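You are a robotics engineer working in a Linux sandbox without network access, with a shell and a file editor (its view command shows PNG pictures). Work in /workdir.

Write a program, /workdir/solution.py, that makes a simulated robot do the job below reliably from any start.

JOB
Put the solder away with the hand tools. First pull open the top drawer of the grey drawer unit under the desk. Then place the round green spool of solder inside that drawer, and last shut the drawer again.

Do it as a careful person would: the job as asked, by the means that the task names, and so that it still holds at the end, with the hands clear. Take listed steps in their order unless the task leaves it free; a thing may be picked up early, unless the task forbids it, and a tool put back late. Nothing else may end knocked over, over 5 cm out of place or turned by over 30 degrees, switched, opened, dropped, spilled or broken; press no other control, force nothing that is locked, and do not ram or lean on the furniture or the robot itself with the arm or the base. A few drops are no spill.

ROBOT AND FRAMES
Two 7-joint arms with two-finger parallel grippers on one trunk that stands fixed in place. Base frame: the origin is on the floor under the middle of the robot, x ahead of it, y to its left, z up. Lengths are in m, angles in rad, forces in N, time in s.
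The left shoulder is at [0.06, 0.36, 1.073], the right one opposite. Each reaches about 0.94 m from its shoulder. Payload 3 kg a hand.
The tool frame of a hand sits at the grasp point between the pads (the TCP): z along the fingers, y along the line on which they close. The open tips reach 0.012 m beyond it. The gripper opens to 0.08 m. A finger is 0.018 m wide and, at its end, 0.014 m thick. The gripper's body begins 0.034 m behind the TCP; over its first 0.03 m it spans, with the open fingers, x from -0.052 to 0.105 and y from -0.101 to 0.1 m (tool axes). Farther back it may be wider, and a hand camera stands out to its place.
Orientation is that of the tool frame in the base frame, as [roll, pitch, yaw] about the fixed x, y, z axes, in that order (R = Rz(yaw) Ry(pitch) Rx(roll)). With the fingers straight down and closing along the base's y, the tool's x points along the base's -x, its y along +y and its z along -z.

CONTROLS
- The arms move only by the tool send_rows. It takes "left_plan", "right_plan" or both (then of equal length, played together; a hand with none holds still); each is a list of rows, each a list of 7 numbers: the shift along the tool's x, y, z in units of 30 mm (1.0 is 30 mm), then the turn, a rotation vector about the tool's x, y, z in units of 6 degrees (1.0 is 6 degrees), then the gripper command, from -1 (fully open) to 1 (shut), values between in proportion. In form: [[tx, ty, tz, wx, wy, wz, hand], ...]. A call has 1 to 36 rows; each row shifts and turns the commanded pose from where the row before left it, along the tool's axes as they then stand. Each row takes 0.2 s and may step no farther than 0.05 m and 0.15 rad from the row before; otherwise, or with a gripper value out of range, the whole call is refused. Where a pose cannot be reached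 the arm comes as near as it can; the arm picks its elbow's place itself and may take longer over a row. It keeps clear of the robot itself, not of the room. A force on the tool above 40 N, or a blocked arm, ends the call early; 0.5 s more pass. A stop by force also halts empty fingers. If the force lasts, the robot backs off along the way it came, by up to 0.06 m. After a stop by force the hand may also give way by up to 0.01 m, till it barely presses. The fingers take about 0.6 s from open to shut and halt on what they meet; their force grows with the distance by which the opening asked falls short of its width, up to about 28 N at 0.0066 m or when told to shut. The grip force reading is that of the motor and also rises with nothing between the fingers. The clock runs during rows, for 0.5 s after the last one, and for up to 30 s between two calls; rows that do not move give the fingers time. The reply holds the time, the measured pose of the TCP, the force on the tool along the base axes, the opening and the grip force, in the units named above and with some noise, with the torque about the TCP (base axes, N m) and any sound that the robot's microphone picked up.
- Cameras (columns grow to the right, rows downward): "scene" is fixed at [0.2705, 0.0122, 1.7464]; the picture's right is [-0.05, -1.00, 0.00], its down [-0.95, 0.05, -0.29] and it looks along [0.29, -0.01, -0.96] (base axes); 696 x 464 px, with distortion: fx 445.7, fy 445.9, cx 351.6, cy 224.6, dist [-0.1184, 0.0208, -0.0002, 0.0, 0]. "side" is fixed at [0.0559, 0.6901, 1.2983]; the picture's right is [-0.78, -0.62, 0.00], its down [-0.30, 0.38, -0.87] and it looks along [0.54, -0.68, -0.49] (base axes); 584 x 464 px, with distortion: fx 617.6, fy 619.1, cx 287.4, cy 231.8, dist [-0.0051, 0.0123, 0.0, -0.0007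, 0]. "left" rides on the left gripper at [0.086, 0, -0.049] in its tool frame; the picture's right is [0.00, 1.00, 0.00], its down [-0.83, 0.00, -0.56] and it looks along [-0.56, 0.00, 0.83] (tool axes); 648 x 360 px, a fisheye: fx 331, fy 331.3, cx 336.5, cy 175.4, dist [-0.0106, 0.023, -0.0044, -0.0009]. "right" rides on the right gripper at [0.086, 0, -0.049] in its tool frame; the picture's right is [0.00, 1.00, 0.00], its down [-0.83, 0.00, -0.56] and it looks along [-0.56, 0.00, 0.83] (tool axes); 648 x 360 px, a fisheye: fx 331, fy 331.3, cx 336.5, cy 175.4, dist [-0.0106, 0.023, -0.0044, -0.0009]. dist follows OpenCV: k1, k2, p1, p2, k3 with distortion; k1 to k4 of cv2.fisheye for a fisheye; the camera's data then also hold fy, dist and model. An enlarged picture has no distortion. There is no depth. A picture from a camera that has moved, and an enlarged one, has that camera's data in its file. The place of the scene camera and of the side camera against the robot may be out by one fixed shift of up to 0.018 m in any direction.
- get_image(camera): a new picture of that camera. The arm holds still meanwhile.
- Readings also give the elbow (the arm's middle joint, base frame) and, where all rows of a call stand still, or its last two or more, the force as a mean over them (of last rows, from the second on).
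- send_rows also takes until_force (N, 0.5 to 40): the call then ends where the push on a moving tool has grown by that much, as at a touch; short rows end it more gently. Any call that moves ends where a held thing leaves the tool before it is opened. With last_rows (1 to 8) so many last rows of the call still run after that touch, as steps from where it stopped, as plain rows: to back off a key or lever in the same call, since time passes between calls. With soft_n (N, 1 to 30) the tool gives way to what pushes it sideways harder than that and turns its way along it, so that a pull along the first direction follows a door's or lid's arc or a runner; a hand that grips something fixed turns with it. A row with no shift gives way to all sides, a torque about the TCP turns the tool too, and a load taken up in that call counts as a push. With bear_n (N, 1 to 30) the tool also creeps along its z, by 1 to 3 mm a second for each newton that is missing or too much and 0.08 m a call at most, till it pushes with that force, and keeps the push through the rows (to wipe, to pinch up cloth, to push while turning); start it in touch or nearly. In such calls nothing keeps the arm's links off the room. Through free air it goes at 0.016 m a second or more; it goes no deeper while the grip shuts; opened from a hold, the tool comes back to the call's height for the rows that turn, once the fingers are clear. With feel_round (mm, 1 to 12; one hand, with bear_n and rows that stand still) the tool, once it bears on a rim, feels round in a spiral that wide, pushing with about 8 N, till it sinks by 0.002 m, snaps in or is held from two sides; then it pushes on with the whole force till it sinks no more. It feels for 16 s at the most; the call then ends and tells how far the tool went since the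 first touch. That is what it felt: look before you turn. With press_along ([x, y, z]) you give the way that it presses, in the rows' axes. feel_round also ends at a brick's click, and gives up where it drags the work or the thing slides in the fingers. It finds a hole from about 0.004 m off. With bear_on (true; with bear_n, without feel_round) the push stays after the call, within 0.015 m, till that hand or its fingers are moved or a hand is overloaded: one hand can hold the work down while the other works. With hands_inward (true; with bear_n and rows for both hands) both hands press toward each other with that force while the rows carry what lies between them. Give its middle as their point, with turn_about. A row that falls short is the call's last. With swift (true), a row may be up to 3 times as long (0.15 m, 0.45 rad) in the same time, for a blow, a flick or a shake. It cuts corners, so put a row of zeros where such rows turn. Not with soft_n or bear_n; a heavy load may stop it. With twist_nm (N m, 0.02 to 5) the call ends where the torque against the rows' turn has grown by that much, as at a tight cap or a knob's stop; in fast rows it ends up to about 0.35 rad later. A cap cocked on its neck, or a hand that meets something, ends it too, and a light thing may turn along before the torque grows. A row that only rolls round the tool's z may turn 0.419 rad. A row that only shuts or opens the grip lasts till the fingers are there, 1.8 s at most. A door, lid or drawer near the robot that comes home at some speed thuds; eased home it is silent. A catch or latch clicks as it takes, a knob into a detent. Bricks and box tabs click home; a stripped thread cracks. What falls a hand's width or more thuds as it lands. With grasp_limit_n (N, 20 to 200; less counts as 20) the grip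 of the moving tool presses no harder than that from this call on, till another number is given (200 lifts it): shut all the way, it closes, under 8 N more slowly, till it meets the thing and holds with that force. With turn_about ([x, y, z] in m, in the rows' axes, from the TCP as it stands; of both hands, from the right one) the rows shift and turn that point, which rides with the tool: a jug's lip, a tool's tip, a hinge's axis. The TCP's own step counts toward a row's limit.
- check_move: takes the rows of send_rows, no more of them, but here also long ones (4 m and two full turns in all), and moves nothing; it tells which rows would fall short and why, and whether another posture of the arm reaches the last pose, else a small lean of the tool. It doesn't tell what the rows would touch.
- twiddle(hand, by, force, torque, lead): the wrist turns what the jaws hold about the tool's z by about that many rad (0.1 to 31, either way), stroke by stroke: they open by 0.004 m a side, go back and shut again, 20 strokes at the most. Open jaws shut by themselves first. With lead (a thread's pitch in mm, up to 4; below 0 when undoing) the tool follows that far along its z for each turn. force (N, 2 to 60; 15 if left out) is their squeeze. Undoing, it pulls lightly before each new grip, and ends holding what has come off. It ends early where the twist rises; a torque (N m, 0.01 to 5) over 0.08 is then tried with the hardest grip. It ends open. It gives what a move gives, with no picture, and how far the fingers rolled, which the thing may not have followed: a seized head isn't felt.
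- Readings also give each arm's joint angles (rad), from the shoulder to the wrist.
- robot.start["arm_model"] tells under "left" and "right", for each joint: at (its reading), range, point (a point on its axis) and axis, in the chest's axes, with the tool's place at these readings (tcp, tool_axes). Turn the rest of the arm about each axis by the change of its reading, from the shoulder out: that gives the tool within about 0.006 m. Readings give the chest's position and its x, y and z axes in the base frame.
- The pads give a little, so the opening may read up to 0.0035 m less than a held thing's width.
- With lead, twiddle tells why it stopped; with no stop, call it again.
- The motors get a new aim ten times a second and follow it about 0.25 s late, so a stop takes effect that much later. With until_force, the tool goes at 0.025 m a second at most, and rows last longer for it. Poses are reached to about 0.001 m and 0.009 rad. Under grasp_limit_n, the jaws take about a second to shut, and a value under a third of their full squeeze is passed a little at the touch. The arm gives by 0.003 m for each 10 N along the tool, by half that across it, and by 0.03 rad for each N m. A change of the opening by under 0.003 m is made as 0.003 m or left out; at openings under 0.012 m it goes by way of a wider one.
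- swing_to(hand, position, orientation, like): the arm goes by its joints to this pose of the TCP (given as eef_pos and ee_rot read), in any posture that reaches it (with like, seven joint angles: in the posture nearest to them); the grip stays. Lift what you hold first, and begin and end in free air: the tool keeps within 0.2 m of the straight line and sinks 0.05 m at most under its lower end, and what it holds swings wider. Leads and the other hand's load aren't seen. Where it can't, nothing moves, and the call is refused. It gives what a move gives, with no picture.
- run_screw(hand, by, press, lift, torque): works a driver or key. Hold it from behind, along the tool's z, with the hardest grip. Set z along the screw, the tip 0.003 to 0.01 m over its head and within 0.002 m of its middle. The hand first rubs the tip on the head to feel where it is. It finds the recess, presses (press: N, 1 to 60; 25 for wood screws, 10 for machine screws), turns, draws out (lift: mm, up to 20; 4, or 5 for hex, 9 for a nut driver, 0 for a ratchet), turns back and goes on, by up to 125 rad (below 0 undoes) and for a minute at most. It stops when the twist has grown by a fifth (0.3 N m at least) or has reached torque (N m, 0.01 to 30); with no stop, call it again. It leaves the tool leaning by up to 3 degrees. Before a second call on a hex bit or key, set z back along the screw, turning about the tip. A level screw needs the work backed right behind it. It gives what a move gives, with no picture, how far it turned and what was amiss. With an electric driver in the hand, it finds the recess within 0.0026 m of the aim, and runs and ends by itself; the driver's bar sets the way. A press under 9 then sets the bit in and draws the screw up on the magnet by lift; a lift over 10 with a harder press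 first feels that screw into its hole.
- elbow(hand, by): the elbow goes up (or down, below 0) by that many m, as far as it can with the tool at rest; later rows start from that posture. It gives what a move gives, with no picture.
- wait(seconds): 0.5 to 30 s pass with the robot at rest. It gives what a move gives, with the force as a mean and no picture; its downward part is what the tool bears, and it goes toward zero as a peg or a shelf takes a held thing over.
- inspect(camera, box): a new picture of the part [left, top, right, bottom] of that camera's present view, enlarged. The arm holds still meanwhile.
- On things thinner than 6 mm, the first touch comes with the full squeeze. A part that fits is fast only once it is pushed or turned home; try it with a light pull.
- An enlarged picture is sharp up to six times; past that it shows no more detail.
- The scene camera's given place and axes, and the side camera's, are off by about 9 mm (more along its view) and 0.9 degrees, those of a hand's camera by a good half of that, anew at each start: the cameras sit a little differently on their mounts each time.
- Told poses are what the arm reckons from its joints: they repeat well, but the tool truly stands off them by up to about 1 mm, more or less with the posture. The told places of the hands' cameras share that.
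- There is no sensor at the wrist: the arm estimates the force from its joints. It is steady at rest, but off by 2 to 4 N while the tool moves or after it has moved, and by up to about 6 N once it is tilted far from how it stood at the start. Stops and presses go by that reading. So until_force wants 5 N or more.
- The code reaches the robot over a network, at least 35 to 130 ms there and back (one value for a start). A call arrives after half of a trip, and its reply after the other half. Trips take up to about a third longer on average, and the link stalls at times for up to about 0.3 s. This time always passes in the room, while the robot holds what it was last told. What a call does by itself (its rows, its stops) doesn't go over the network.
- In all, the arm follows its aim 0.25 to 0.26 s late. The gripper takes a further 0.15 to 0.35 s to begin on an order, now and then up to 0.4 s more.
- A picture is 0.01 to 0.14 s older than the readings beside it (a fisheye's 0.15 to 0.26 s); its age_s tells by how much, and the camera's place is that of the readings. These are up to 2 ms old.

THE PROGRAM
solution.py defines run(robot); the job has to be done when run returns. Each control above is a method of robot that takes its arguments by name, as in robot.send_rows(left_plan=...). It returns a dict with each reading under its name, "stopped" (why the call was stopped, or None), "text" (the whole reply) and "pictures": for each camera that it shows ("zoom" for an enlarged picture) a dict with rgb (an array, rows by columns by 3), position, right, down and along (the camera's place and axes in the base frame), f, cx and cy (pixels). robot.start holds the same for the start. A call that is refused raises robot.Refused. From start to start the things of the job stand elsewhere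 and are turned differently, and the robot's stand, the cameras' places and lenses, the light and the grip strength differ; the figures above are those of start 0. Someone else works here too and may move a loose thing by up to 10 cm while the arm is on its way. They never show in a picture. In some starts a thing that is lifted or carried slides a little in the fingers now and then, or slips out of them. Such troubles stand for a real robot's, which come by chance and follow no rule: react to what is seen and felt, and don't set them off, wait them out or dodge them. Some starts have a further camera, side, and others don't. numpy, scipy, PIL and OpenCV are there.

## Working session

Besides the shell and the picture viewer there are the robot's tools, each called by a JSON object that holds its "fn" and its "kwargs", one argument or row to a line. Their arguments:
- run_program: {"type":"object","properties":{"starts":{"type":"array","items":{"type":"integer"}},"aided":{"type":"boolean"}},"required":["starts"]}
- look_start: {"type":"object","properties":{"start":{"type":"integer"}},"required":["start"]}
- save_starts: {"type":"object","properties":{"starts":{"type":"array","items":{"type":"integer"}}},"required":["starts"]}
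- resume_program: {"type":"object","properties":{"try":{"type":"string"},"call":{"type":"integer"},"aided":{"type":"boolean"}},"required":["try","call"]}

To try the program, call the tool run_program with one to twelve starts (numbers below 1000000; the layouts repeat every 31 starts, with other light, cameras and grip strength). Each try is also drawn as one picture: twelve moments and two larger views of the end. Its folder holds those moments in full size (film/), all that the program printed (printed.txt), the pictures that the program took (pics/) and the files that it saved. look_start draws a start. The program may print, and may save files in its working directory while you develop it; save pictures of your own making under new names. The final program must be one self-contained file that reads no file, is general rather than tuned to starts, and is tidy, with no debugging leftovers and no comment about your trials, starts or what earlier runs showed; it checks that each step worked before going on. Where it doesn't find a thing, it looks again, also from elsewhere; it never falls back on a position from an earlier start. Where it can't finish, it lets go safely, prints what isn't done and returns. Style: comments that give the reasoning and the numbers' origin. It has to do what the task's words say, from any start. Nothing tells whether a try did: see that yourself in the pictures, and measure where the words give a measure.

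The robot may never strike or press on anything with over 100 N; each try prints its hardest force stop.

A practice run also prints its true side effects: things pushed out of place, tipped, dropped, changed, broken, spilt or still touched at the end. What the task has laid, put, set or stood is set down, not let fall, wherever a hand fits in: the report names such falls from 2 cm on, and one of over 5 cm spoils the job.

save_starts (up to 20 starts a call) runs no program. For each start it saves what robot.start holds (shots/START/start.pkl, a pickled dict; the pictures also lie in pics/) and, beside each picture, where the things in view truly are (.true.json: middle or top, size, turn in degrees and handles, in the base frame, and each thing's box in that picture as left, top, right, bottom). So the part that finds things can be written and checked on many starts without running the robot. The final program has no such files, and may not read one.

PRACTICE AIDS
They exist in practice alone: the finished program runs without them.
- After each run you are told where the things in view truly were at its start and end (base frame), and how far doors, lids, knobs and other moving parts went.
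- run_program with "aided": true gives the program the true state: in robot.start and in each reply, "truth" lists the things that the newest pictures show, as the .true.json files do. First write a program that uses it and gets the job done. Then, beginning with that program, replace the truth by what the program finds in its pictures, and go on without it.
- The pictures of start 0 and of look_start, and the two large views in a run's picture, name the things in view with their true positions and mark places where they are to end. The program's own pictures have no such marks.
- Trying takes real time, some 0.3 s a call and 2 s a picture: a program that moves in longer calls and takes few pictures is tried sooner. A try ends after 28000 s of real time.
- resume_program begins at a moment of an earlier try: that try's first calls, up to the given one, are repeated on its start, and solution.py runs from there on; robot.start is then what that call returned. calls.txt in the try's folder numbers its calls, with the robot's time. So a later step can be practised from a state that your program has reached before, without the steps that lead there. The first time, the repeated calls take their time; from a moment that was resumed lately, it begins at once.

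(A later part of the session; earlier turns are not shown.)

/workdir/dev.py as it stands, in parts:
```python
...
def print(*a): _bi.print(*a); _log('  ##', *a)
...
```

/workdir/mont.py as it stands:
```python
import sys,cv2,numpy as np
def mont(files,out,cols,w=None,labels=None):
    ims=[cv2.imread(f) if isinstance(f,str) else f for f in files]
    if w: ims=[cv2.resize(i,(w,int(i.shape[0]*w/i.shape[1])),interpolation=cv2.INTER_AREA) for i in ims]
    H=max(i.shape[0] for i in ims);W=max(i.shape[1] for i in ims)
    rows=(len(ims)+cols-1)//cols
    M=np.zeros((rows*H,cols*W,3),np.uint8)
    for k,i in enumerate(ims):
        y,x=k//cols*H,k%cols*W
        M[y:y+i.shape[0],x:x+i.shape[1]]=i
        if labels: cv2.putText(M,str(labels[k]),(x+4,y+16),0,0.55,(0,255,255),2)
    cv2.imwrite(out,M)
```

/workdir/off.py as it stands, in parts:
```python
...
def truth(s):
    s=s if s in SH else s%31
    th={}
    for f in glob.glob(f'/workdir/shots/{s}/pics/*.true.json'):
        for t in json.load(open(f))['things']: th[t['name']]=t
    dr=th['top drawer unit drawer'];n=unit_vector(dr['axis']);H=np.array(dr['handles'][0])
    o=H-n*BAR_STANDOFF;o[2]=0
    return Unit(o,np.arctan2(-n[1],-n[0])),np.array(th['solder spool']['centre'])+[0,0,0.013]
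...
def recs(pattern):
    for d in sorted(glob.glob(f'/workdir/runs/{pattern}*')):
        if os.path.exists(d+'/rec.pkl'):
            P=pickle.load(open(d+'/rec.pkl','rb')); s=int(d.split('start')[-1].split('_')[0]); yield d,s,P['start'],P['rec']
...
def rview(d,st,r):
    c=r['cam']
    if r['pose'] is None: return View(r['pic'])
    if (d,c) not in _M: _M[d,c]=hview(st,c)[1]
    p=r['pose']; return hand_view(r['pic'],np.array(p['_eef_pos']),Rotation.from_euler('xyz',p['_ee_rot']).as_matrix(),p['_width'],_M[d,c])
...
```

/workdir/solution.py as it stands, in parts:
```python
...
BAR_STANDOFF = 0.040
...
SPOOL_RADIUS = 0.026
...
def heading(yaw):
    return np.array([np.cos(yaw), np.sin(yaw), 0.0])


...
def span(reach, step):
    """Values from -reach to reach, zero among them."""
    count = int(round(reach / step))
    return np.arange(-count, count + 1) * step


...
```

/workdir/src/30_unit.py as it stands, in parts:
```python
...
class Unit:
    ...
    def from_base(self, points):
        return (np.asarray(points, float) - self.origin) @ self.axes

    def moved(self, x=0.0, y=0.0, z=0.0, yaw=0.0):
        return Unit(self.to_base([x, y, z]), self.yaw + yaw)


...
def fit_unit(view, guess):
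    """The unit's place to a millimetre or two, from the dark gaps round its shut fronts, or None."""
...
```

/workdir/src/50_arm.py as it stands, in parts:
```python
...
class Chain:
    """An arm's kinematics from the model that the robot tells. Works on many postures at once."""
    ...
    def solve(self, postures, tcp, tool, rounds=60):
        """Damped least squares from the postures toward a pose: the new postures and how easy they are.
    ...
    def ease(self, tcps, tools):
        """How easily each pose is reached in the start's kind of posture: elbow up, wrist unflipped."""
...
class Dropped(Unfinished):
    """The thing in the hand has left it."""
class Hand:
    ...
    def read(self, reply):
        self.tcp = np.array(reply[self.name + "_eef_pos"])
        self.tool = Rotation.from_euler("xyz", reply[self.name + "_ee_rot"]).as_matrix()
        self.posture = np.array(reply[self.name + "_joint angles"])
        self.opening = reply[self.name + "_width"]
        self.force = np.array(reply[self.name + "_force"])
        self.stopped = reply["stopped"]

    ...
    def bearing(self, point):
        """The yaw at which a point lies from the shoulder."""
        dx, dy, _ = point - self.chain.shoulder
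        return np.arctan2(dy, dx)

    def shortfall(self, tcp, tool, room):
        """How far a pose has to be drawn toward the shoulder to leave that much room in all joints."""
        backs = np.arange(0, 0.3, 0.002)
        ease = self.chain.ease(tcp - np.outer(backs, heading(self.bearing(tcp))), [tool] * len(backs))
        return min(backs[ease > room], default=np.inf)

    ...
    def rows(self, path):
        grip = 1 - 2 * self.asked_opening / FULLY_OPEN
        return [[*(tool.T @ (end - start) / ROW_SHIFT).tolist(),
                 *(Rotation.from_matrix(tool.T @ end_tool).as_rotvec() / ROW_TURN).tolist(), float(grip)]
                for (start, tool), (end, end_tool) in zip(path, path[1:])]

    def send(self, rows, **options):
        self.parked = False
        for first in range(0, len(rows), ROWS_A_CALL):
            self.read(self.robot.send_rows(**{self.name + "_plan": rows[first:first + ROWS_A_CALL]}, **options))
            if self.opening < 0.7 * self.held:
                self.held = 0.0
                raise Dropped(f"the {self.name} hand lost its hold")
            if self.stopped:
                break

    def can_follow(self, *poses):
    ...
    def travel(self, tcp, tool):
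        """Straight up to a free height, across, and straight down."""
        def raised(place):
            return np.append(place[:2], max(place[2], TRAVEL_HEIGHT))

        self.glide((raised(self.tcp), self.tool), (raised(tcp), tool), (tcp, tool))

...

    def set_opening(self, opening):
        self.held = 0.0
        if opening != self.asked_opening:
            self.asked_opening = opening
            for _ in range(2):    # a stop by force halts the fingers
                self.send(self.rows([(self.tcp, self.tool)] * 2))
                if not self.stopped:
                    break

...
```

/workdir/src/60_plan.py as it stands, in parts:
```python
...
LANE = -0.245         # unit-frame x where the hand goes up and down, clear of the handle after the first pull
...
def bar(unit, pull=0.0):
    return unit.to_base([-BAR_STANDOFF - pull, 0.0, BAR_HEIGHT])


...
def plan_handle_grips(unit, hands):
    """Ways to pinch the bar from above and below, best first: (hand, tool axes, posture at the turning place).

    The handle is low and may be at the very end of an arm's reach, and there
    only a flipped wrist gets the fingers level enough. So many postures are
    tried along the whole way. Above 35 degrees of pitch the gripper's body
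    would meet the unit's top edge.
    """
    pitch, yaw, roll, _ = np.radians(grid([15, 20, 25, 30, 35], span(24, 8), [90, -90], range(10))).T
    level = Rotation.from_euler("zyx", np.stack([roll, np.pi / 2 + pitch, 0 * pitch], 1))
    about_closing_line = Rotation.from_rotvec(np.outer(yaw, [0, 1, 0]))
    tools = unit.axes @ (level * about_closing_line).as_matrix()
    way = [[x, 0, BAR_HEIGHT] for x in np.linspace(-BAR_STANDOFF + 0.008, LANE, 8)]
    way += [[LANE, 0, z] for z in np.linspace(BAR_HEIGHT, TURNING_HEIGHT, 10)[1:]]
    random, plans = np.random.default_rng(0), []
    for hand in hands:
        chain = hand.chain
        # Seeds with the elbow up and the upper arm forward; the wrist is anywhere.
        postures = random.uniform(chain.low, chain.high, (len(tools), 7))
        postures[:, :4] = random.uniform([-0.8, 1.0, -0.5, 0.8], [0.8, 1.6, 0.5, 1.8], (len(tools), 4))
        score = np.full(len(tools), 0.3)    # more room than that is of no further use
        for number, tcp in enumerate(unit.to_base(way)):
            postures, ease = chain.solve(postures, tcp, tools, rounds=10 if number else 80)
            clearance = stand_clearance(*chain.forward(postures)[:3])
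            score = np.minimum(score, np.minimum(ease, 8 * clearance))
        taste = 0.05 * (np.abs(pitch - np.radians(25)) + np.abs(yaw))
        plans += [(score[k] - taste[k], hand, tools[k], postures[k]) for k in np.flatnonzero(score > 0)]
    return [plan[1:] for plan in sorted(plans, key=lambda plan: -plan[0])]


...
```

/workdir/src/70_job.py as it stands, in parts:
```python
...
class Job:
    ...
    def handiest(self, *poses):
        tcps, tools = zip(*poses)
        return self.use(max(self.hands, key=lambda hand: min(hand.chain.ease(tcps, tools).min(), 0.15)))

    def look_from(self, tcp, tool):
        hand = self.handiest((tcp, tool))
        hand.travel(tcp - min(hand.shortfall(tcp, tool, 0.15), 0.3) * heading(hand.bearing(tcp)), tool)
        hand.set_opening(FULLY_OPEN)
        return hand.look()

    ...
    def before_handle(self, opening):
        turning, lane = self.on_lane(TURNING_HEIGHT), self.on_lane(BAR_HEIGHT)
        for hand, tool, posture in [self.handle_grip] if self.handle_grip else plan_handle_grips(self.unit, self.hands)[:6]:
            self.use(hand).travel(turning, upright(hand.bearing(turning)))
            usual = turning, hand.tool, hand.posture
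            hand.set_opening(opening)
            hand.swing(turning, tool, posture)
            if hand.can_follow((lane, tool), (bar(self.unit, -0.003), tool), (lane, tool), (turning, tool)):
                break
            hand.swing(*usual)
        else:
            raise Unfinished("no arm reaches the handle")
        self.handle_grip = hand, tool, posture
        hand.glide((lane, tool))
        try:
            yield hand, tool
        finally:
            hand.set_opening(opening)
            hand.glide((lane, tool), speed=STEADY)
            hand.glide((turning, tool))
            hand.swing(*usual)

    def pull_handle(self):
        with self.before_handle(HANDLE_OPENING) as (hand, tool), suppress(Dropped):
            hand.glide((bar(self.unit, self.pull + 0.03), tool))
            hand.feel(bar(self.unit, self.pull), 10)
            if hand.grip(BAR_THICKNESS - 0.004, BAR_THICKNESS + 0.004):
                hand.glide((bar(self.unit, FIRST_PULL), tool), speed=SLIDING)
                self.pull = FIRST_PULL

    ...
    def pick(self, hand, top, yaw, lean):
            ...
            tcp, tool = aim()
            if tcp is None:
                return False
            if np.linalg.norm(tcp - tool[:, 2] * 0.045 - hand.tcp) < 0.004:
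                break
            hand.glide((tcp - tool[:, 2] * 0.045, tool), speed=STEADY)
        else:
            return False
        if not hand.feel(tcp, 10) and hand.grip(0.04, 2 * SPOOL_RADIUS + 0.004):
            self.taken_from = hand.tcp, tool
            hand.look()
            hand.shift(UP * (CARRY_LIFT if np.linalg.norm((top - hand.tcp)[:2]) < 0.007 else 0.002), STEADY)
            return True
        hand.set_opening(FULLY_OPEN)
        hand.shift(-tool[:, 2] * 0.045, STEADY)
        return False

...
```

```bash
cd /workdir; cat runs/009_start39/dev.log runs/009_start10/dev.log | cut -c1-300; echo; sed -n '/survey/,$p' runs/009_start24/dev.log | cut -c1-330 | head -85; grep -n "passed its limit" -B3 -A3 runs/009_start29/dev.log | cut -c1-300;  grep -n "dropped" -B4 -A1 runs/009_start3/dev.log | cut -c1-400
```

```text
1 5.5 locate_unit>look_from>handiest>use>park>travel>glide l [0.3989, 0.4315, 1.0204] F [0.2, 0.3, -0.2] w 0.08 q [0.0, -0.58, -0.21, 2.76, -0.14, 0.96, -0.09]  
2 8.8 locate_unit>look_from>travel>glide r [0.5484, -0.0907, 0.8297] F [-0.4, 1.0, 1.1] w 0.08 q [0.26, 0.44, 0.24, 2.18, -0.2, 0.54, 0.61]  
3 locate_unit>look_from>look get_image right [('top dr', 0.0), ('solder', [0.949, -0.326, 0.763])]
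  ## Not done: no arm reaches the handle
1 5.6 locate_unit>look_from>handiest>use>park>travel>glide l [0.4, 0.4324, 1.0201] F [0.4, -0.4, -1.3] w 0.08 q [0.16, -0.61, -0.38, 2.76, -0.26, 0.97, -0.01]  
2 9.0 locate_unit>look_from>travel>glide r [0.2678, -0.4681, 0.9609] F [0.2, 0.0, -0.6] w 0.08 q [-1.46, -1.72, 1.13, 3.03, 1.15, 1.77, -1.05]  ['right hand out of reach, approached as far as the arm can: row 7 (row 7: joint 2, 4 at its end (1 is at the shoulder); short by 0.038 m and 0.07 rad)']
  ## Not done: the right hand fell short of its aim (out of reach)

  ## survey [0.8616 0.0197 0.776 ]
  ## margin 0.008401704944676467 0.008401704944676467
  ## fetch left 35.0 0.0 [0.7614 0.2497 0.776 ]
30 72.3 stow_spool>carry_spool>fetch>pick>travel>glide l [0.798, 0.0467, 0.8689] F [1.2, 0.3, -0.9] w 0.08 q [-0.06, 0.97, 0.53, 1.46, -1.07, 0.31, -2.46]  
31 stow_spool>carry_spool>fetch>pick>look get_image left [('top dr', 0.3689), ('solder', [0.861, 0.02, 0.763])]
  ## spool [0.861  0.0194 0.776 ]
32 74.2 stow_spool>carry_spool>fetch>pick>glide l [0.837, 0.0303, 0.8078] F [0.4, 1.5, 0.0] w 0.08 q [0.03, 1.23, 0.53, 1.13, -1.03, 0.35, -2.58]  
33 stow_spool>carry_spool>fetch>pick>look get_image left [('top dr', 0.3689), ('solder', [0.861, 0.02, 0.763])]
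  ## spool [0.861  0.0201 0.776 ]
34 77.7 stow_spool>carry_spool>fetch>pick>feel l [0.8618, 0.0193, 0.7712] F [0.9, 0.1, -0.3] w 0.08 q [0.11, 1.46, 0.58, 0.8, -0.95, 0.43, -2.76]  
35 79.3 stow_spool>carry_spool>fetch>pick>grip>set_opening l [0.8617, 0.0192, 0.7709] F [0.6, -0.1, -0.2] w 0.0512 q [0.11, 1.46, 0.58, 0.8, -0.95, 0.43, -2.76]  
36 stow_spool>carry_spool>fetch>pick>look get_image left [('top dr', 0.3689), ('solder', [0.861, 0.019, 0.763])]
37 80.7 stow_spool>carry_spool>fetch>pick>shift>glide l [0.8614, 0.0192, 0.7958] F [0.9, 0.8, -2.4] w 0.0512 q [0.09, 1.39, 0.58, 0.88, -0.95, 0.44, -2.74]  
38 84.1 stow_spool>carry_spool>fetch>glide l [0.7606, 0.2493, 0.7962] F [1.7, 1.2, -1.2] w 0.0512 q [-0.06, 0.84, 0.09, 1.7, -1.46, -0.03, -1.85]  
39 86.6 stow_spool>carry_spool>fetch>set_down>feel l [0.7609, 0.2492, 0.7707] F [1.0, 0.7, 0.0] w 0.0512 q [-0.01, 0.91, 0.02, 1.62, -1.58, -0.07, -1.7] stopped in row 9 (left hand): the force on the tool changed by as much as was asked; the commanded pose now li 
  ## set down True [-0.0005 -0.0005 -0.0003]
40 stow_spool>carry_spool>fetch>set_down>look get_image left [('top dr', 0.3689), ('solder', [0.76, 0.25, 0.763])]
41 87.7 stow_spool>carry_spool>fetch>set_down>set_opening l [0.7609, 0.2492, 0.7706] F [1.5, 0.5, -0.7] w 0.0621 q [-0.01, 0.91, 0.02, 1.62, -1.58, -0.07, -1.7]  
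42 89.1 stow_spool>carry_spool>fetch>set_down>shift>glide l [0.7347, 0.2526, 0.8071] F [1.4, 1.1, -0.8] w 0.0621 q [-0.0, 0.77, 0.01, 1.75, -1.69, -0.08, -1.58]  
43 96.6 stow_spool>see_drawer>look_into_drawer>look_from>travel>glide l [0.461, 0.0207, 0.7806] F [-0.3, 1.4, -0.3] w 0.0621 q [0.42, 0.53, 0.24, 2.17, -0.0, 0.62, 0.65]  
44 97.8 stow_spool>see_drawer>look_into_drawer>look_from>set_opening l [0.4611, 0.0207, 0.7806] F [-0.2, 1.4, -0.5] w 0.08 q [0.42, 0.53, 0.24, 2.17, -0.0, 0.62, 0.65]  
45 stow_spool>see_drawer>look_into_drawer>look_from>look get_image left [('top dr', 0.3689), ('solder', [0.76, 0.25, 0.763])]
  ## step 1.3627994
  ## pull 0.3700000000000003 0.3700000000000003
  ## green 0.0
46 101.1 stow_spool>carry_spool>locate_spool>look_from>travel>glide l [0.7216, -0.0283, 0.9503] F [0.0, 1.5, -0.5] w 0.08 q [0.46, 0.78, 0.12, 1.24, -0.16, 1.05, 0.62]  
47 stow_spool>carry_spool>locate_spool>look_from>look get_image left [('top dr', 0.3689), ('solder', [0.76, 0.25, 0.763])]
  ## survey [0.7595 0.2483 0.776 ]
  ## margin 0.008970079136931387 0.008970079136931387
48 104.3 stow_spool>carry_spool>pick>travel>glide l [0.7601, 0.2482, 0.8902] F [0.2, 1.3, -0.8] w 0.08 q [0.06, 0.7, 0.12, 1.53, -0.09, 0.92, 0.05]  
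49 stow_spool>carry_spool>pick>look get_image left [('top dr', 0.3689), ('solder', [0.76, 0.25, 0.763])]
  ## spool [0.7613 0.2499 0.776 ]
50 106.1 stow_spool>carry_spool>pick>glide l [0.7613, 0.2489, 0.8157] F [-0.5, 0.8, 0.5] w 0.08 q [0.07, 0.82, 0.1, 1.51, -0.1, 0.81, 0.06]  
51 stow_spool>carry_spool>pick>look get_image left [('top dr', 0.3689), ('solder', [0.76, 0.25, 0.763])]
  ## spool [0.7615 0.2497 0.776 ]
52 109.5 stow_spool>carry_spool>pick>feel l [0.7616, 0.2502, 0.7713] F [0.4, 2.4, 0.4] w 0.08 q [0.08, 0.91, 0.1, 1.48, -0.11, 0.75, 0.06]  
53 111.2 stow_spool>carry_spool>pick>grip>set_opening l [0.7616, 0.2503, 0.7713] F [0.4, 2.4, 0.4] w 0.0506 q [0.08, 0.91, 0.09, 1.48, -0.11, 0.75, 0.06]  
54 stow_spool>carry_spool>pick>look get_image left [('top dr', 0.3689), ('solder', [0.76, 0.25, 0.763])]
55 112.6 stow_spool>carry_spool>pick>shift>glide l [0.7614, 0.25, 0.7958] F [0.5, 1.1, -0.5] w 0.0407 q [0.08, 0.86, 0.1, 1.5, -0.1, 0.78, 0.06] stopped in row 3 (left hand): the held thing left the tool; the commanded pose is now the measured one 
56 120.4 stow_spool>carry_spool>glide l [0.5494, -0.0351, 0.6327] F [1.0, 0.8, 1.0] w 0.0 q [0.59, 1.05, 0.08, 1.69, -0.17, 0.41, 0.62]  
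  ## dropped
57 stow_spool>look get_image left [('top dr', 0.3689), ('solder', [0.759, 0.25, 0.763])]
58 124.0 stow_spool>see_drawer>look_into_drawer>look_from>travel>glide l [0.4613, 0.0207, 0.7792] F [-1.0, 0.9, 2.4] w 0.0 q [0.48, 0.53, 0.19, 2.17, 0.05, 0.61, 0.62]  
59 125.5 stow_spool>see_drawer>look_into_drawer>look_from>set_opening l [0.4613, 0.0207, 0.7794] F [-0.8, 0.8, 2.5] w 0.08 q [0.48, 0.53, 0.19, 2.17, 0.05, 0.61, 0.62]  
60 stow_spool>see_drawer>look_into_drawer>look_from>look get_image left [('top dr', 0.3689), ('solder', [0.759, 0.25, 0.763])]
  ## step 1.3855243
  ## pull 0.3700000000000003 0.3700000000000003
  ## green 0.0
61 128.9 stow_spool>carry_spool>locate_spool>look_from>travel>glide l [0.7216, -0.0286, 0.9497] F [0.5, 2.0, 0.3] w 0.08 q [0.49, 0.78, 0.08, 1.24, -0.12, 1.04, 0.6]  
62 stow_spool>carry_spool>locate_spool>look_from>look get_image left [('top dr', 0.3689), ('solder', [0.759, 0.25, 0.763])]
  ## survey [0.7587 0.2483 0.776 ]
  ## margin 0.008226889413753368 0.008226889413753368
63 132.1 stow_spool>carry_spool>pick>travel>glide l [0.7603, 0.2482, 0.892] F [-0.3, 2.0, -0.8] w 0.08 q [0.1, 0.69, 0.07, 1.52, -0.06, 0.93, 0.03]  
64 stow_spool>carry_spool>pick>look get_image left [('top dr', 0.3689), ('solder', [0.759, 0.25, 0.763])]
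  ## spool [0.7605 0.2504 0.776 ]
65 133.8 stow_spool>carry_spool>pick>glide l [0.7609, 0.2503, 0.8152] F [0.3, 1.0, 0.5] w 0.08 q [0.1, 0.82, 0.06, 1.52, -0.06, 0.81, 0.03]  
66 stow_spool>carry_spool>pick>look get_image left [('top dr', 0.3689), ('solder', [0.759, 0.25, 0.763])]
  ## spool [0.7604 0.2499 0.776 ]
67 137.2 stow_spool>carry_spool>pick>feel l [0.761, 0.2504, 0.7721] F [1.1, 1.3, -0.5] w 0.08 q [0.11, 0.9, 0.06, 1.49, -0.07, 0.75, 0.03]  
68 138.9 stow_spool>carry_spool>pick>grip>set_opening l [0.761, 0.2504, 0.7721] F [1.0, 1.5, -0.5] w 0.0505 q [0.11, 0.9, 0.06, 1.49, -0.07, 0.75, 0.03]  
69 stow_spool>carry_spool>pick>look get_image left [('top dr', 0.3689), ('solder', [0.759, 0.251, 0.763])]
70 140.2 stow_spool>carry_spool>pick>shift>glide l [0.7604, 0.2505, 0.7963] F [-0.1, 0.8, -2.4] w 0.0505 q [0.11, 0.86, 0.06, 1.51, -0.06, 0.78, 0.03]  
71 148.0 stow_spool>carry_spool>glide l [0.5473, -0.0341, 0.6308] F [0.7, -0.1, -0.3] w 0.0505 q [0.61, 1.05, 0.07, 1.7, -0.16, 0.4, 0.62]  
72 149.0 stow_spool>carry_spool>glide l [0.5484, -0.0341, 0.6022] F [0.2, 1.6, -0.4] w 0.0505 q [0.61, 1.13, 0.06, 1.64, -0.16, 0.38, 0.62]  
73 stow_spool>carry_spool>look get_image left [('top dr', 0.3689), ('solder', [0.547, -0.034, 0.591])]
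74 155.1 stow_spool>carry_spool>set_down>feel l [0.5481, -0.0356, 0.5065] F [-0.3, 1.2, 0.0] w 0.0505 q [0.62, 1.41, 0.05, 1.36, -0.15, 0.37, 0.61] stopped in row 27 (left hand): the force on the tool changed by as much as was asked; the commanded pose now l 
  ## set down True [ 0.0008 -0.0006  0.0035]
75 stow_spool>carry_spool>set_down>look get_image left [('top dr', 0.3689), ('solder', [0.547, -0.035, 0.496])]
76 156.4 stow_spool>carry_spool>set_down>set_opening l [0.5472, -0.0356, 0.5064] F [-0.3, 1.2, 0.0] w 0.0615 q [0.63, 1.41, 0.05, 1.36, -0.15, 0.37, 0.61]  
77 157.8 stow_spool>carry_spool>set_down>shift>glide l [0.5468, -0.0357, 0.5518] F [0.1, 1.0, -1.2] w 0.0615 q [0.62, 1.27, 0.05, 1.51, -0.15, 0.36, 0.61]  
78 161.6 stow_spool>see_drawer>look_into_drawer>look_from>travel>glide l [0.462, 0.0197, 0.7797] F [-0.7, 0.3, 0.4] w 0.0615 q [0.5, 0.53, 0.17, 2.16, 0.06, 0.62, 0.6]  
79 162.8 stow_spool>see_drawer>look_into_drawer>look_from>set_opening l [0.4619, 0.0197, 0.7798] F [-0.8, 0.5, 0.3] w 0.0795 q [0.5, 0.53, 0.17, 2.16, 0.06, 0.62, 0.6]  
80 stow_spool>see_drawer>look_into_drawer>look_from>look get_image left [('top dr', 0.3689), ('solder', [0.546, -0.035, 0.495])]
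  ## step 1.4368329
  ## pull 0.3700000000000003 0.3700000000000003
  ## green 26.889046
81 164.3 shut_drawer>slide_drawer>set_opening l [0.4619, 0.0197, 0.7798] F [-0.9, 0.5, 0.3] w 0.0 q [0.5, 0.53, 0.17, 2.16, 0.06, 0.62, 0.6]  
82 167.5 shut_drawer>slide_drawer>travel>glide l [0.3646, 0.0212, 0.6438] F [0.4, 1.5, 0.5] w 0.0 q [0.8, 0.8, 0.0, 2.34, -0.18, 0.01, 0.99]  
83 170.3 shut_drawer>slide_drawer>feel l [0.3642, 0.0201, 0.6059] F [-0.3, 1.5, -0.8] w 0.0 q [0.81, 0.92, -0.0, 2.26, -0.17, -0.04, 0.99]  
84 174.9 shut_drawer>slide_drawer>glide l [0.6284, 0.0206, 0.6053] F [-4.5, 1.2, -1.9] w 0.0 q [0.65, 1.17, -0.13, 1.62, -0.24, 0.15, 0.85]  
85 175.9 shut_drawer>slide_drawer>glide l [0.6154, 0.0218, 0.6075] F [0.8, 1.2, -0.2] w 0.0 q [0.68, 1.15, -0.14, 1.68, -0.24, 0.11, 0.87]  
86 178.9 shut_drawer>see_drawer>look_into_drawer>look_from>travel>glide l [0.6394, 0.0213, 0.8296] F [0.4, 0.8, -0.4] w 0.0 q [0.48, 0.69, 0.05, 1.72, -0.05, 0.74, 0.56]  
87 180.3 shut_drawer>see_drawer>look_into_drawer>look_from>set_opening l [0.6395, 0.0216, 0.83] F [0.3, 0.6, -0.5] w 0.08 q [0.48, 0.69, 0.05, 1.72, -0.05, 0.74, 0.56]  
88 shut_drawer>see_drawer>look_into_drawer>look_from>look get_image left [('top dr', 0.1196), ('solder', [0.795, -0.035, 0.495])]
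  ## step 1.2710655
8-8 21.3 open_drawer>pull_handle>before_handle>glide r [0.4655, -0.078, 0.546] F [1.4, 0.1, 1.3] w 0.0361 q [0.44, 1.2, 0.26, 2.02, -2.5, 1.15, 1.38]  
9-9 23.2 open_drawer>pull_handle>glide r [0.6406, -0.0784, 0.546] F [1.8, -1.1, 1.2] w 0.0361 q [0.33, 1.33, 0.19, 1.52, -2.53, 0.78, 1.18]  
10-10 25.6 open_drawer>pull_handle>feel r [0.6702, -0.0788, 0.5447] F [1.7, -0.1, 1.7] w 0.0361 q [0.31, 1.38, 0.18, 1.4, -2.52, 0.72, 1.13]  
11:11 26.6 open_drawer>pull_handle>grip>set_opening r [0.671, -0.0789, 0.5463] F [1.2, -0.9, 0.9] w 0.0114 q [0.31, 1.38, 0.19, 1.4, -2.52, 0.72, 1.14] stopped in row 1 (right hand): the force on the tool passed its limit at 40 N (the readings are from after the 
12-12 27.2 open_drawer>pull_handle>grip>set_opening r [0.6711, -0.0788, 0.5463] F [0.5, -0.3, 1.6] w 0.0114 q [0.31, 1.38, 0.19, 1.4, -2.51, 0.72, 1.13] stopped in row 1 (right hand): the held thing left the tool; the commanded pose is now the measured one 
13-13 30.4 open_drawer>pull_handle>glide r [0.5117, -0.079, 0.5462] F [5.6, -2.4, 1.4] w 0.0114 q [0.42, 1.22, 0.23, 1.92, -2.52, 1.07, 1.36]  
14-14 32.2 open_drawer>pull_handle>before_handle>set_opening r [0.5116, -0.079, 0.5462] F [1.6, 0.9, 1.4] w 0.0365 q [0.41, 1.22, 0.23, 1.92, -2.52, 1.07, 1.36]  
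45-35 81.7 stow_spool>carry_spool>fetch>pick>grip>set_opening l [0.8117, 0.0391, 0.771] F [0.7, -0.2, 0.8] w 0.0508 q [0.06, 1.29, 0.6, 1.0, -0.79, 0.77, -2.83]  
46-36 stow_spool>carry_spool>fetch>pick>look get_image left [('top dr', 0.3713), ('solder', [0.813, 0.039, 0.763])]
47-37 83.0 stow_spool>carry_spool>fetch>pick>shift>glide l [0.8117, 0.0392, 0.7961] F [-0.1, 0.1, -2.1] w 0.0508 q [0.04, 1.24, 0.61, 1.04, -0.78, 0.79, -2.83]  
48-38 85.0 stow_spool>carry_spool>fetch>glide l [0.7564, 0.1529, 0.7967] F [0.8, -0.9, -0.8] w 0.0347 q [-0.24, 0.96, 0.6, 1.6, -0.88, 0.56, -2.62] stopped in row 7 (left hand): the held thing left the tool; the commanded pose is now the measured one 
49:  ## dropped
50-39 stow_spool>look get_image left [('top dr', 0.3713), ('solder', [0.785, 0.109, 0.763])]
```

```bash
cd /workdir && cat runs/007_start10/dev.log runs/007_start12/dev.log | cut -c1-200; cat > t14.py <<'E'
from off import *
class H:
    def __init__(s,st,n): s.name=n;s.chain=Chain(st,n)
d,s,st,R=next(recs('009_start39'))
U,_=truth(s);v=rview(d,st,R[0]);u=fit_unit(v,U);print(U.from_base(u.origin),np.degrees(u.yaw-U.yaw))
hs=[H(st,'right'),H(st,'left')]
for dx in (-0.01,-0.005,0,0.002,0.005):
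    t=time.time();P=plan_handle_grips(U.moved(x=dx),hs)
    print(dx,len(P),[(p[0].name,np.degrees(np.arcsin(-p[1][2,2])).round(),np.degrees(np.arctan2(p[1][1,2],p[1][0,2])).round(),np.sign(p[1][1,0])) for p in P[:8]],time.time()-t)
c=hs[0].chain
for h in hs:
  for pitch in (15,20,25,30,35,40):
    out=[]
    for yaw in (-8,0,8,16,24,32):
        best=-1
        for roll in (90,-90):
            tool=(Rotation.from_euler("zyx",np.radians([roll,90+pitch,0]))*Rotation.from_rotvec([0,np.radians(yaw*np.sign(roll)),0])).as_matrix()
            rng=np.random.default_rng(0);q=rng.uniform(h.chain.low,h.chain.high,(40,7));q[:,:4]=rng.uniform([-0.8, 1.0, -0.5, 0.8], [0.8, 1.6, 0.5, 1.8],(40,4))
            q,e=h.chain.solve(q,bar(U),tool,150);best=max(best,e.max())
        out.append((int(np.degrees(np.arctan2(tool[1,2],tool[0,2]))),round(float(best),3)))
    print(h.name,pitch,out)
E
python t14.py
```

```text
1 5.7 use>park>glide l [0.4, 0.4315, 1.0206] F [1.0, 0.3, -1.2] w 0.08 q [0.16, -0.61, -0.38, 2.76, -0.26, 0.97, -0.01]  
2 8.3 glide r [0.3922, -0.3786, 0.8298] F [-0.4, -0.5, 0.7] w 0.08 q [-0.47, -0.03, 0.42, 2.93, 0.05, 0.23, 0.66]  
3 look get_image right
4 12.1 glide r [0.5399, -0.5873, 0.9492] F [0.8, -0.4, 0.0] w 0.08 q [-0.65, 0.09, 0.21, 2.33, -0.08, 0.64, 0.37]  
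5 look get_image right
1 6.2 use>park>glide r [0.3995, -0.4323, 1.0192] F [-1.9, -0.4, 2.2] w 0.0801 q [0.21, -0.62, -0.43, 2.75, -0.29, 0.98, 0.02]  
2 8.9 glide l [0.3663, 0.2506, 0.8306] F [-1.5, 0.6, 1.1] w 0.0801 q [-0.48, -0.06, 0.88, 2.95, 0.18, 0.24, 1.02]  
3 look get_image left
4 12.4 glide l [0.5772, 0.396, 0.9482] F [-2.0, 0.6, -0.4] w 0.0801 q [-0.69, 0.08, 0.63, 2.36, -0.17, 0.65, 0.87]  
5 look get_image left
[0.0006 0.003  0.    ] 0.14194096887895827
-0.01 57 [('right', np.float64(25.0), np.float64(9.0), np.float64(-1.0)), ('right', np.float64(25.0), np.float64(0.0), np.float64(1.0)), ('right', np.float64(30.0), np.float64(0.0), np.float64(1.0)), ('right', np.float64(25.0), np.float64(0.0), np.float64(1.0)), ('right', np.float64(25.0), np.float64(-0.0), np.float64(-1.0)), ('right', np.float64(25.0), np.float64(-0.0), np.float64(-1.0)), ('right', np.float64(20.0), np.float64(9.0), np.float64(-1.0)), ('right', np.float64(30.0), np.float64(0.0), np.float64(1.0))] 1.8462159633636475
-0.005 40 [('right', np.float64(25.0), np.float64(0.0), np.float64(1.0)), ('right', np.float64(25.0), np.float64(9.0), np.float64(-1.0)), ('right', np.float64(30.0), np.float64(0.0), np.float64(1.0)), ('right', np.float64(25.0), np.float64(0.0), np.float64(1.0)), ('right', np.float64(25.0), np.float64(-0.0), np.float64(-1.0)), ('right', np.float64(25.0), np.float64(-0.0), np.float64(-1.0)), ('right', np.float64(20.0), np.float64(9.0), np.float64(-1.0)), ('right', np.float64(15.0), np.float64(8.0), np.float64(1.0))] 1.8898422718048096
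0 9 [('right', np.float64(25.0), np.float64(0.0), np.float64(1.0)), ('right', np.float64(20.0), np.float64(9.0), np.float64(-1.0)), ('right', np.float64(15.0), np.float64(8.0), np.float64(1.0)), ('right', np.float64(15.0), np.float64(8.0), np.float64(-1.0)), ('right', np.float64(19.0), np.float64(17.0), np.float64(-1.0)), ('right', np.float64(19.0), np.float64(17.0), np.float64(-1.0)), ('right', np.float64(19.0), np.float64(17.0), np.float64(-1.0)), ('right', np.float64(19.0), np.float64(17.0), np.float64(1.0))] 2.0562057495117188
0.002 0 [] 2.1182565689086914
0.005 0 [] 2.0808756351470947
right 15 [(-8, -0.011), (0, 0.026), (8, 0.046), (16, 0.033), (24, 0.008), (32, 0.038)]
right 20 [(-8, 0.015), (0, 0.049), (8, 0.061), (16, 0.036), (25, 0.019), (33, 0.058)]
right 25 [(-8, 0.034), (0, 0.057), (8, 0.06), (17, 0.02), (26, 0.023), (34, 0.064)]
right 30 [(-9, 0.044), (0, 0.052), (9, 0.036), (18, -0.012), (27, 0.024), (35, 0.06)]
right 35 [(-9, 0.045), (0, 0.038), (9, -0.007), (19, -0.031), (28, -0.006), (37, 0.048)]
right 40 [(-10, 0.043), (0, 0.021), (10, -0.022), (20, -0.034), (30, -0.019), (39, 0.034)]
left 15 [(-8, -0.073), (0, -0.078), (8, -0.081), (16, -0.086), (24, -0.094), (32, -0.106)]
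left 20 [(-8, -0.074), (0, -0.079), (8, -0.08), (16, -0.082), (25, -0.09), (33, -0.101)]
left 25 [(-8, -0.077), (0, -0.079), (8, -0.08), (17, -0.08), (26, -0.086), (34, -0.098)]
left 30 [(-9, -0.078), (0, -0.079), (9, -0.08), (18, -0.078), (27, -0.083), (35, -0.095)]
left 35 [(-9, -0.08), (0, -0.078), (9, -0.078), (19, -0.073), (28, -0.08), (37, -0.092)]
left 40 [(-10, -0.082), (0, -0.079), (10, -0.071), (20, -0.07), (30, -0.078), (39, -0.091)]
```

```bash
cd /workdir && python - <<'E'
p='src/50_arm.py';s=open(p).read()
s=s.replace('''            if self.opening < 0.7 * self.held:
                self.held = 0.0
                raise Dropped(f"the {self.name} hand lost its hold")
            if self.stopped:
                break
''','''            if self.opening < self.held - 0.003:
                self.confirm_hold()
            if self.stopped:
                break

    def confirm_hold(self):
        """The fingers have come closer. Given time, empty ones shut all the way."""
        self.opening = self.held = self.robot.wait(seconds=0.6)[self.name + "_width"]
        if self.held < 0.005:
            self.held = 0.0
            raise Dropped(f"the {self.name} hand lost its hold")
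''')
a=s.index("    def set_opening")
s=s[:a]+'''    def set_opening(self, opening, **options):
        self.held = 0.0
        if opening != self.asked_opening:
            self.asked_opening = opening
            self.send(self.rows([(self.tcp, self.tool)] * 2), **options)

    def grip(self, least, most, squeeze):
        """Shuts the fingers and tells whether they have met something of that width."""
        self.set_opening(0.0, grasp_limit_n=squeeze)
        self.held = self.opening if least < self.opening < most else 0.0
        return self.held > 0

'''
s=s.replace('''        """How far a pose has to be drawn toward the shoulder to leave that much room in all joints."""
        backs = np.arange(0, 0.3, 0.002)
''','''        """How far a pose has to be drawn toward the shoulder to leave that much room in all joints.
        It is below zero where the pose is too near."""
        backs = span(0.2, 0.002)
''').replace("return min(backs[ease > room], default=np.inf)","return min(backs[ease > room], key=abs, default=np.inf)")
open(p,'w').write(s)
p='src/60_plan.py';s=open(p).read()
s=s.replace("np.linspace(-BAR_STANDOFF + 0.008, LANE, 8)","np.linspace(-BAR_STANDOFF, LANE, 8)")
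open(p,'w').write(s)
p='src/70_job.py';s=open(p).read()
s=s.replace("(bar(self.unit, -0.003), tool)","(bar(self.unit, 0.002), tool)")
s=s.replace("min(hand.chain.ease(tcps, tools).min(), 0.15)","min(hand.chain.ease(tcps, tools).min(), 0.08)")
s=s.replace("hand.travel(tcp - min(hand.shortfall(tcp, tool, 0.15), 0.3) * heading(hand.bearing(tcp)), tool)","hand.travel(tcp - min(hand.shortfall(tcp, tool, 0.08), 0.2) * heading(hand.bearing(tcp)), tool)")
s=s.replace("BAR_THICKNESS + 0.004):","BAR_THICKNESS + 0.004, 20):").replace("2 * SPOOL_RADIUS + 0.004):","2 * SPOOL_RADIUS + 0.004, 200):")
open(p,'w').write(s)
E
cat src/*.py dev.py > solution.py; python -c "import solution"; rm -f dev.log
```

```text
(no output)
```

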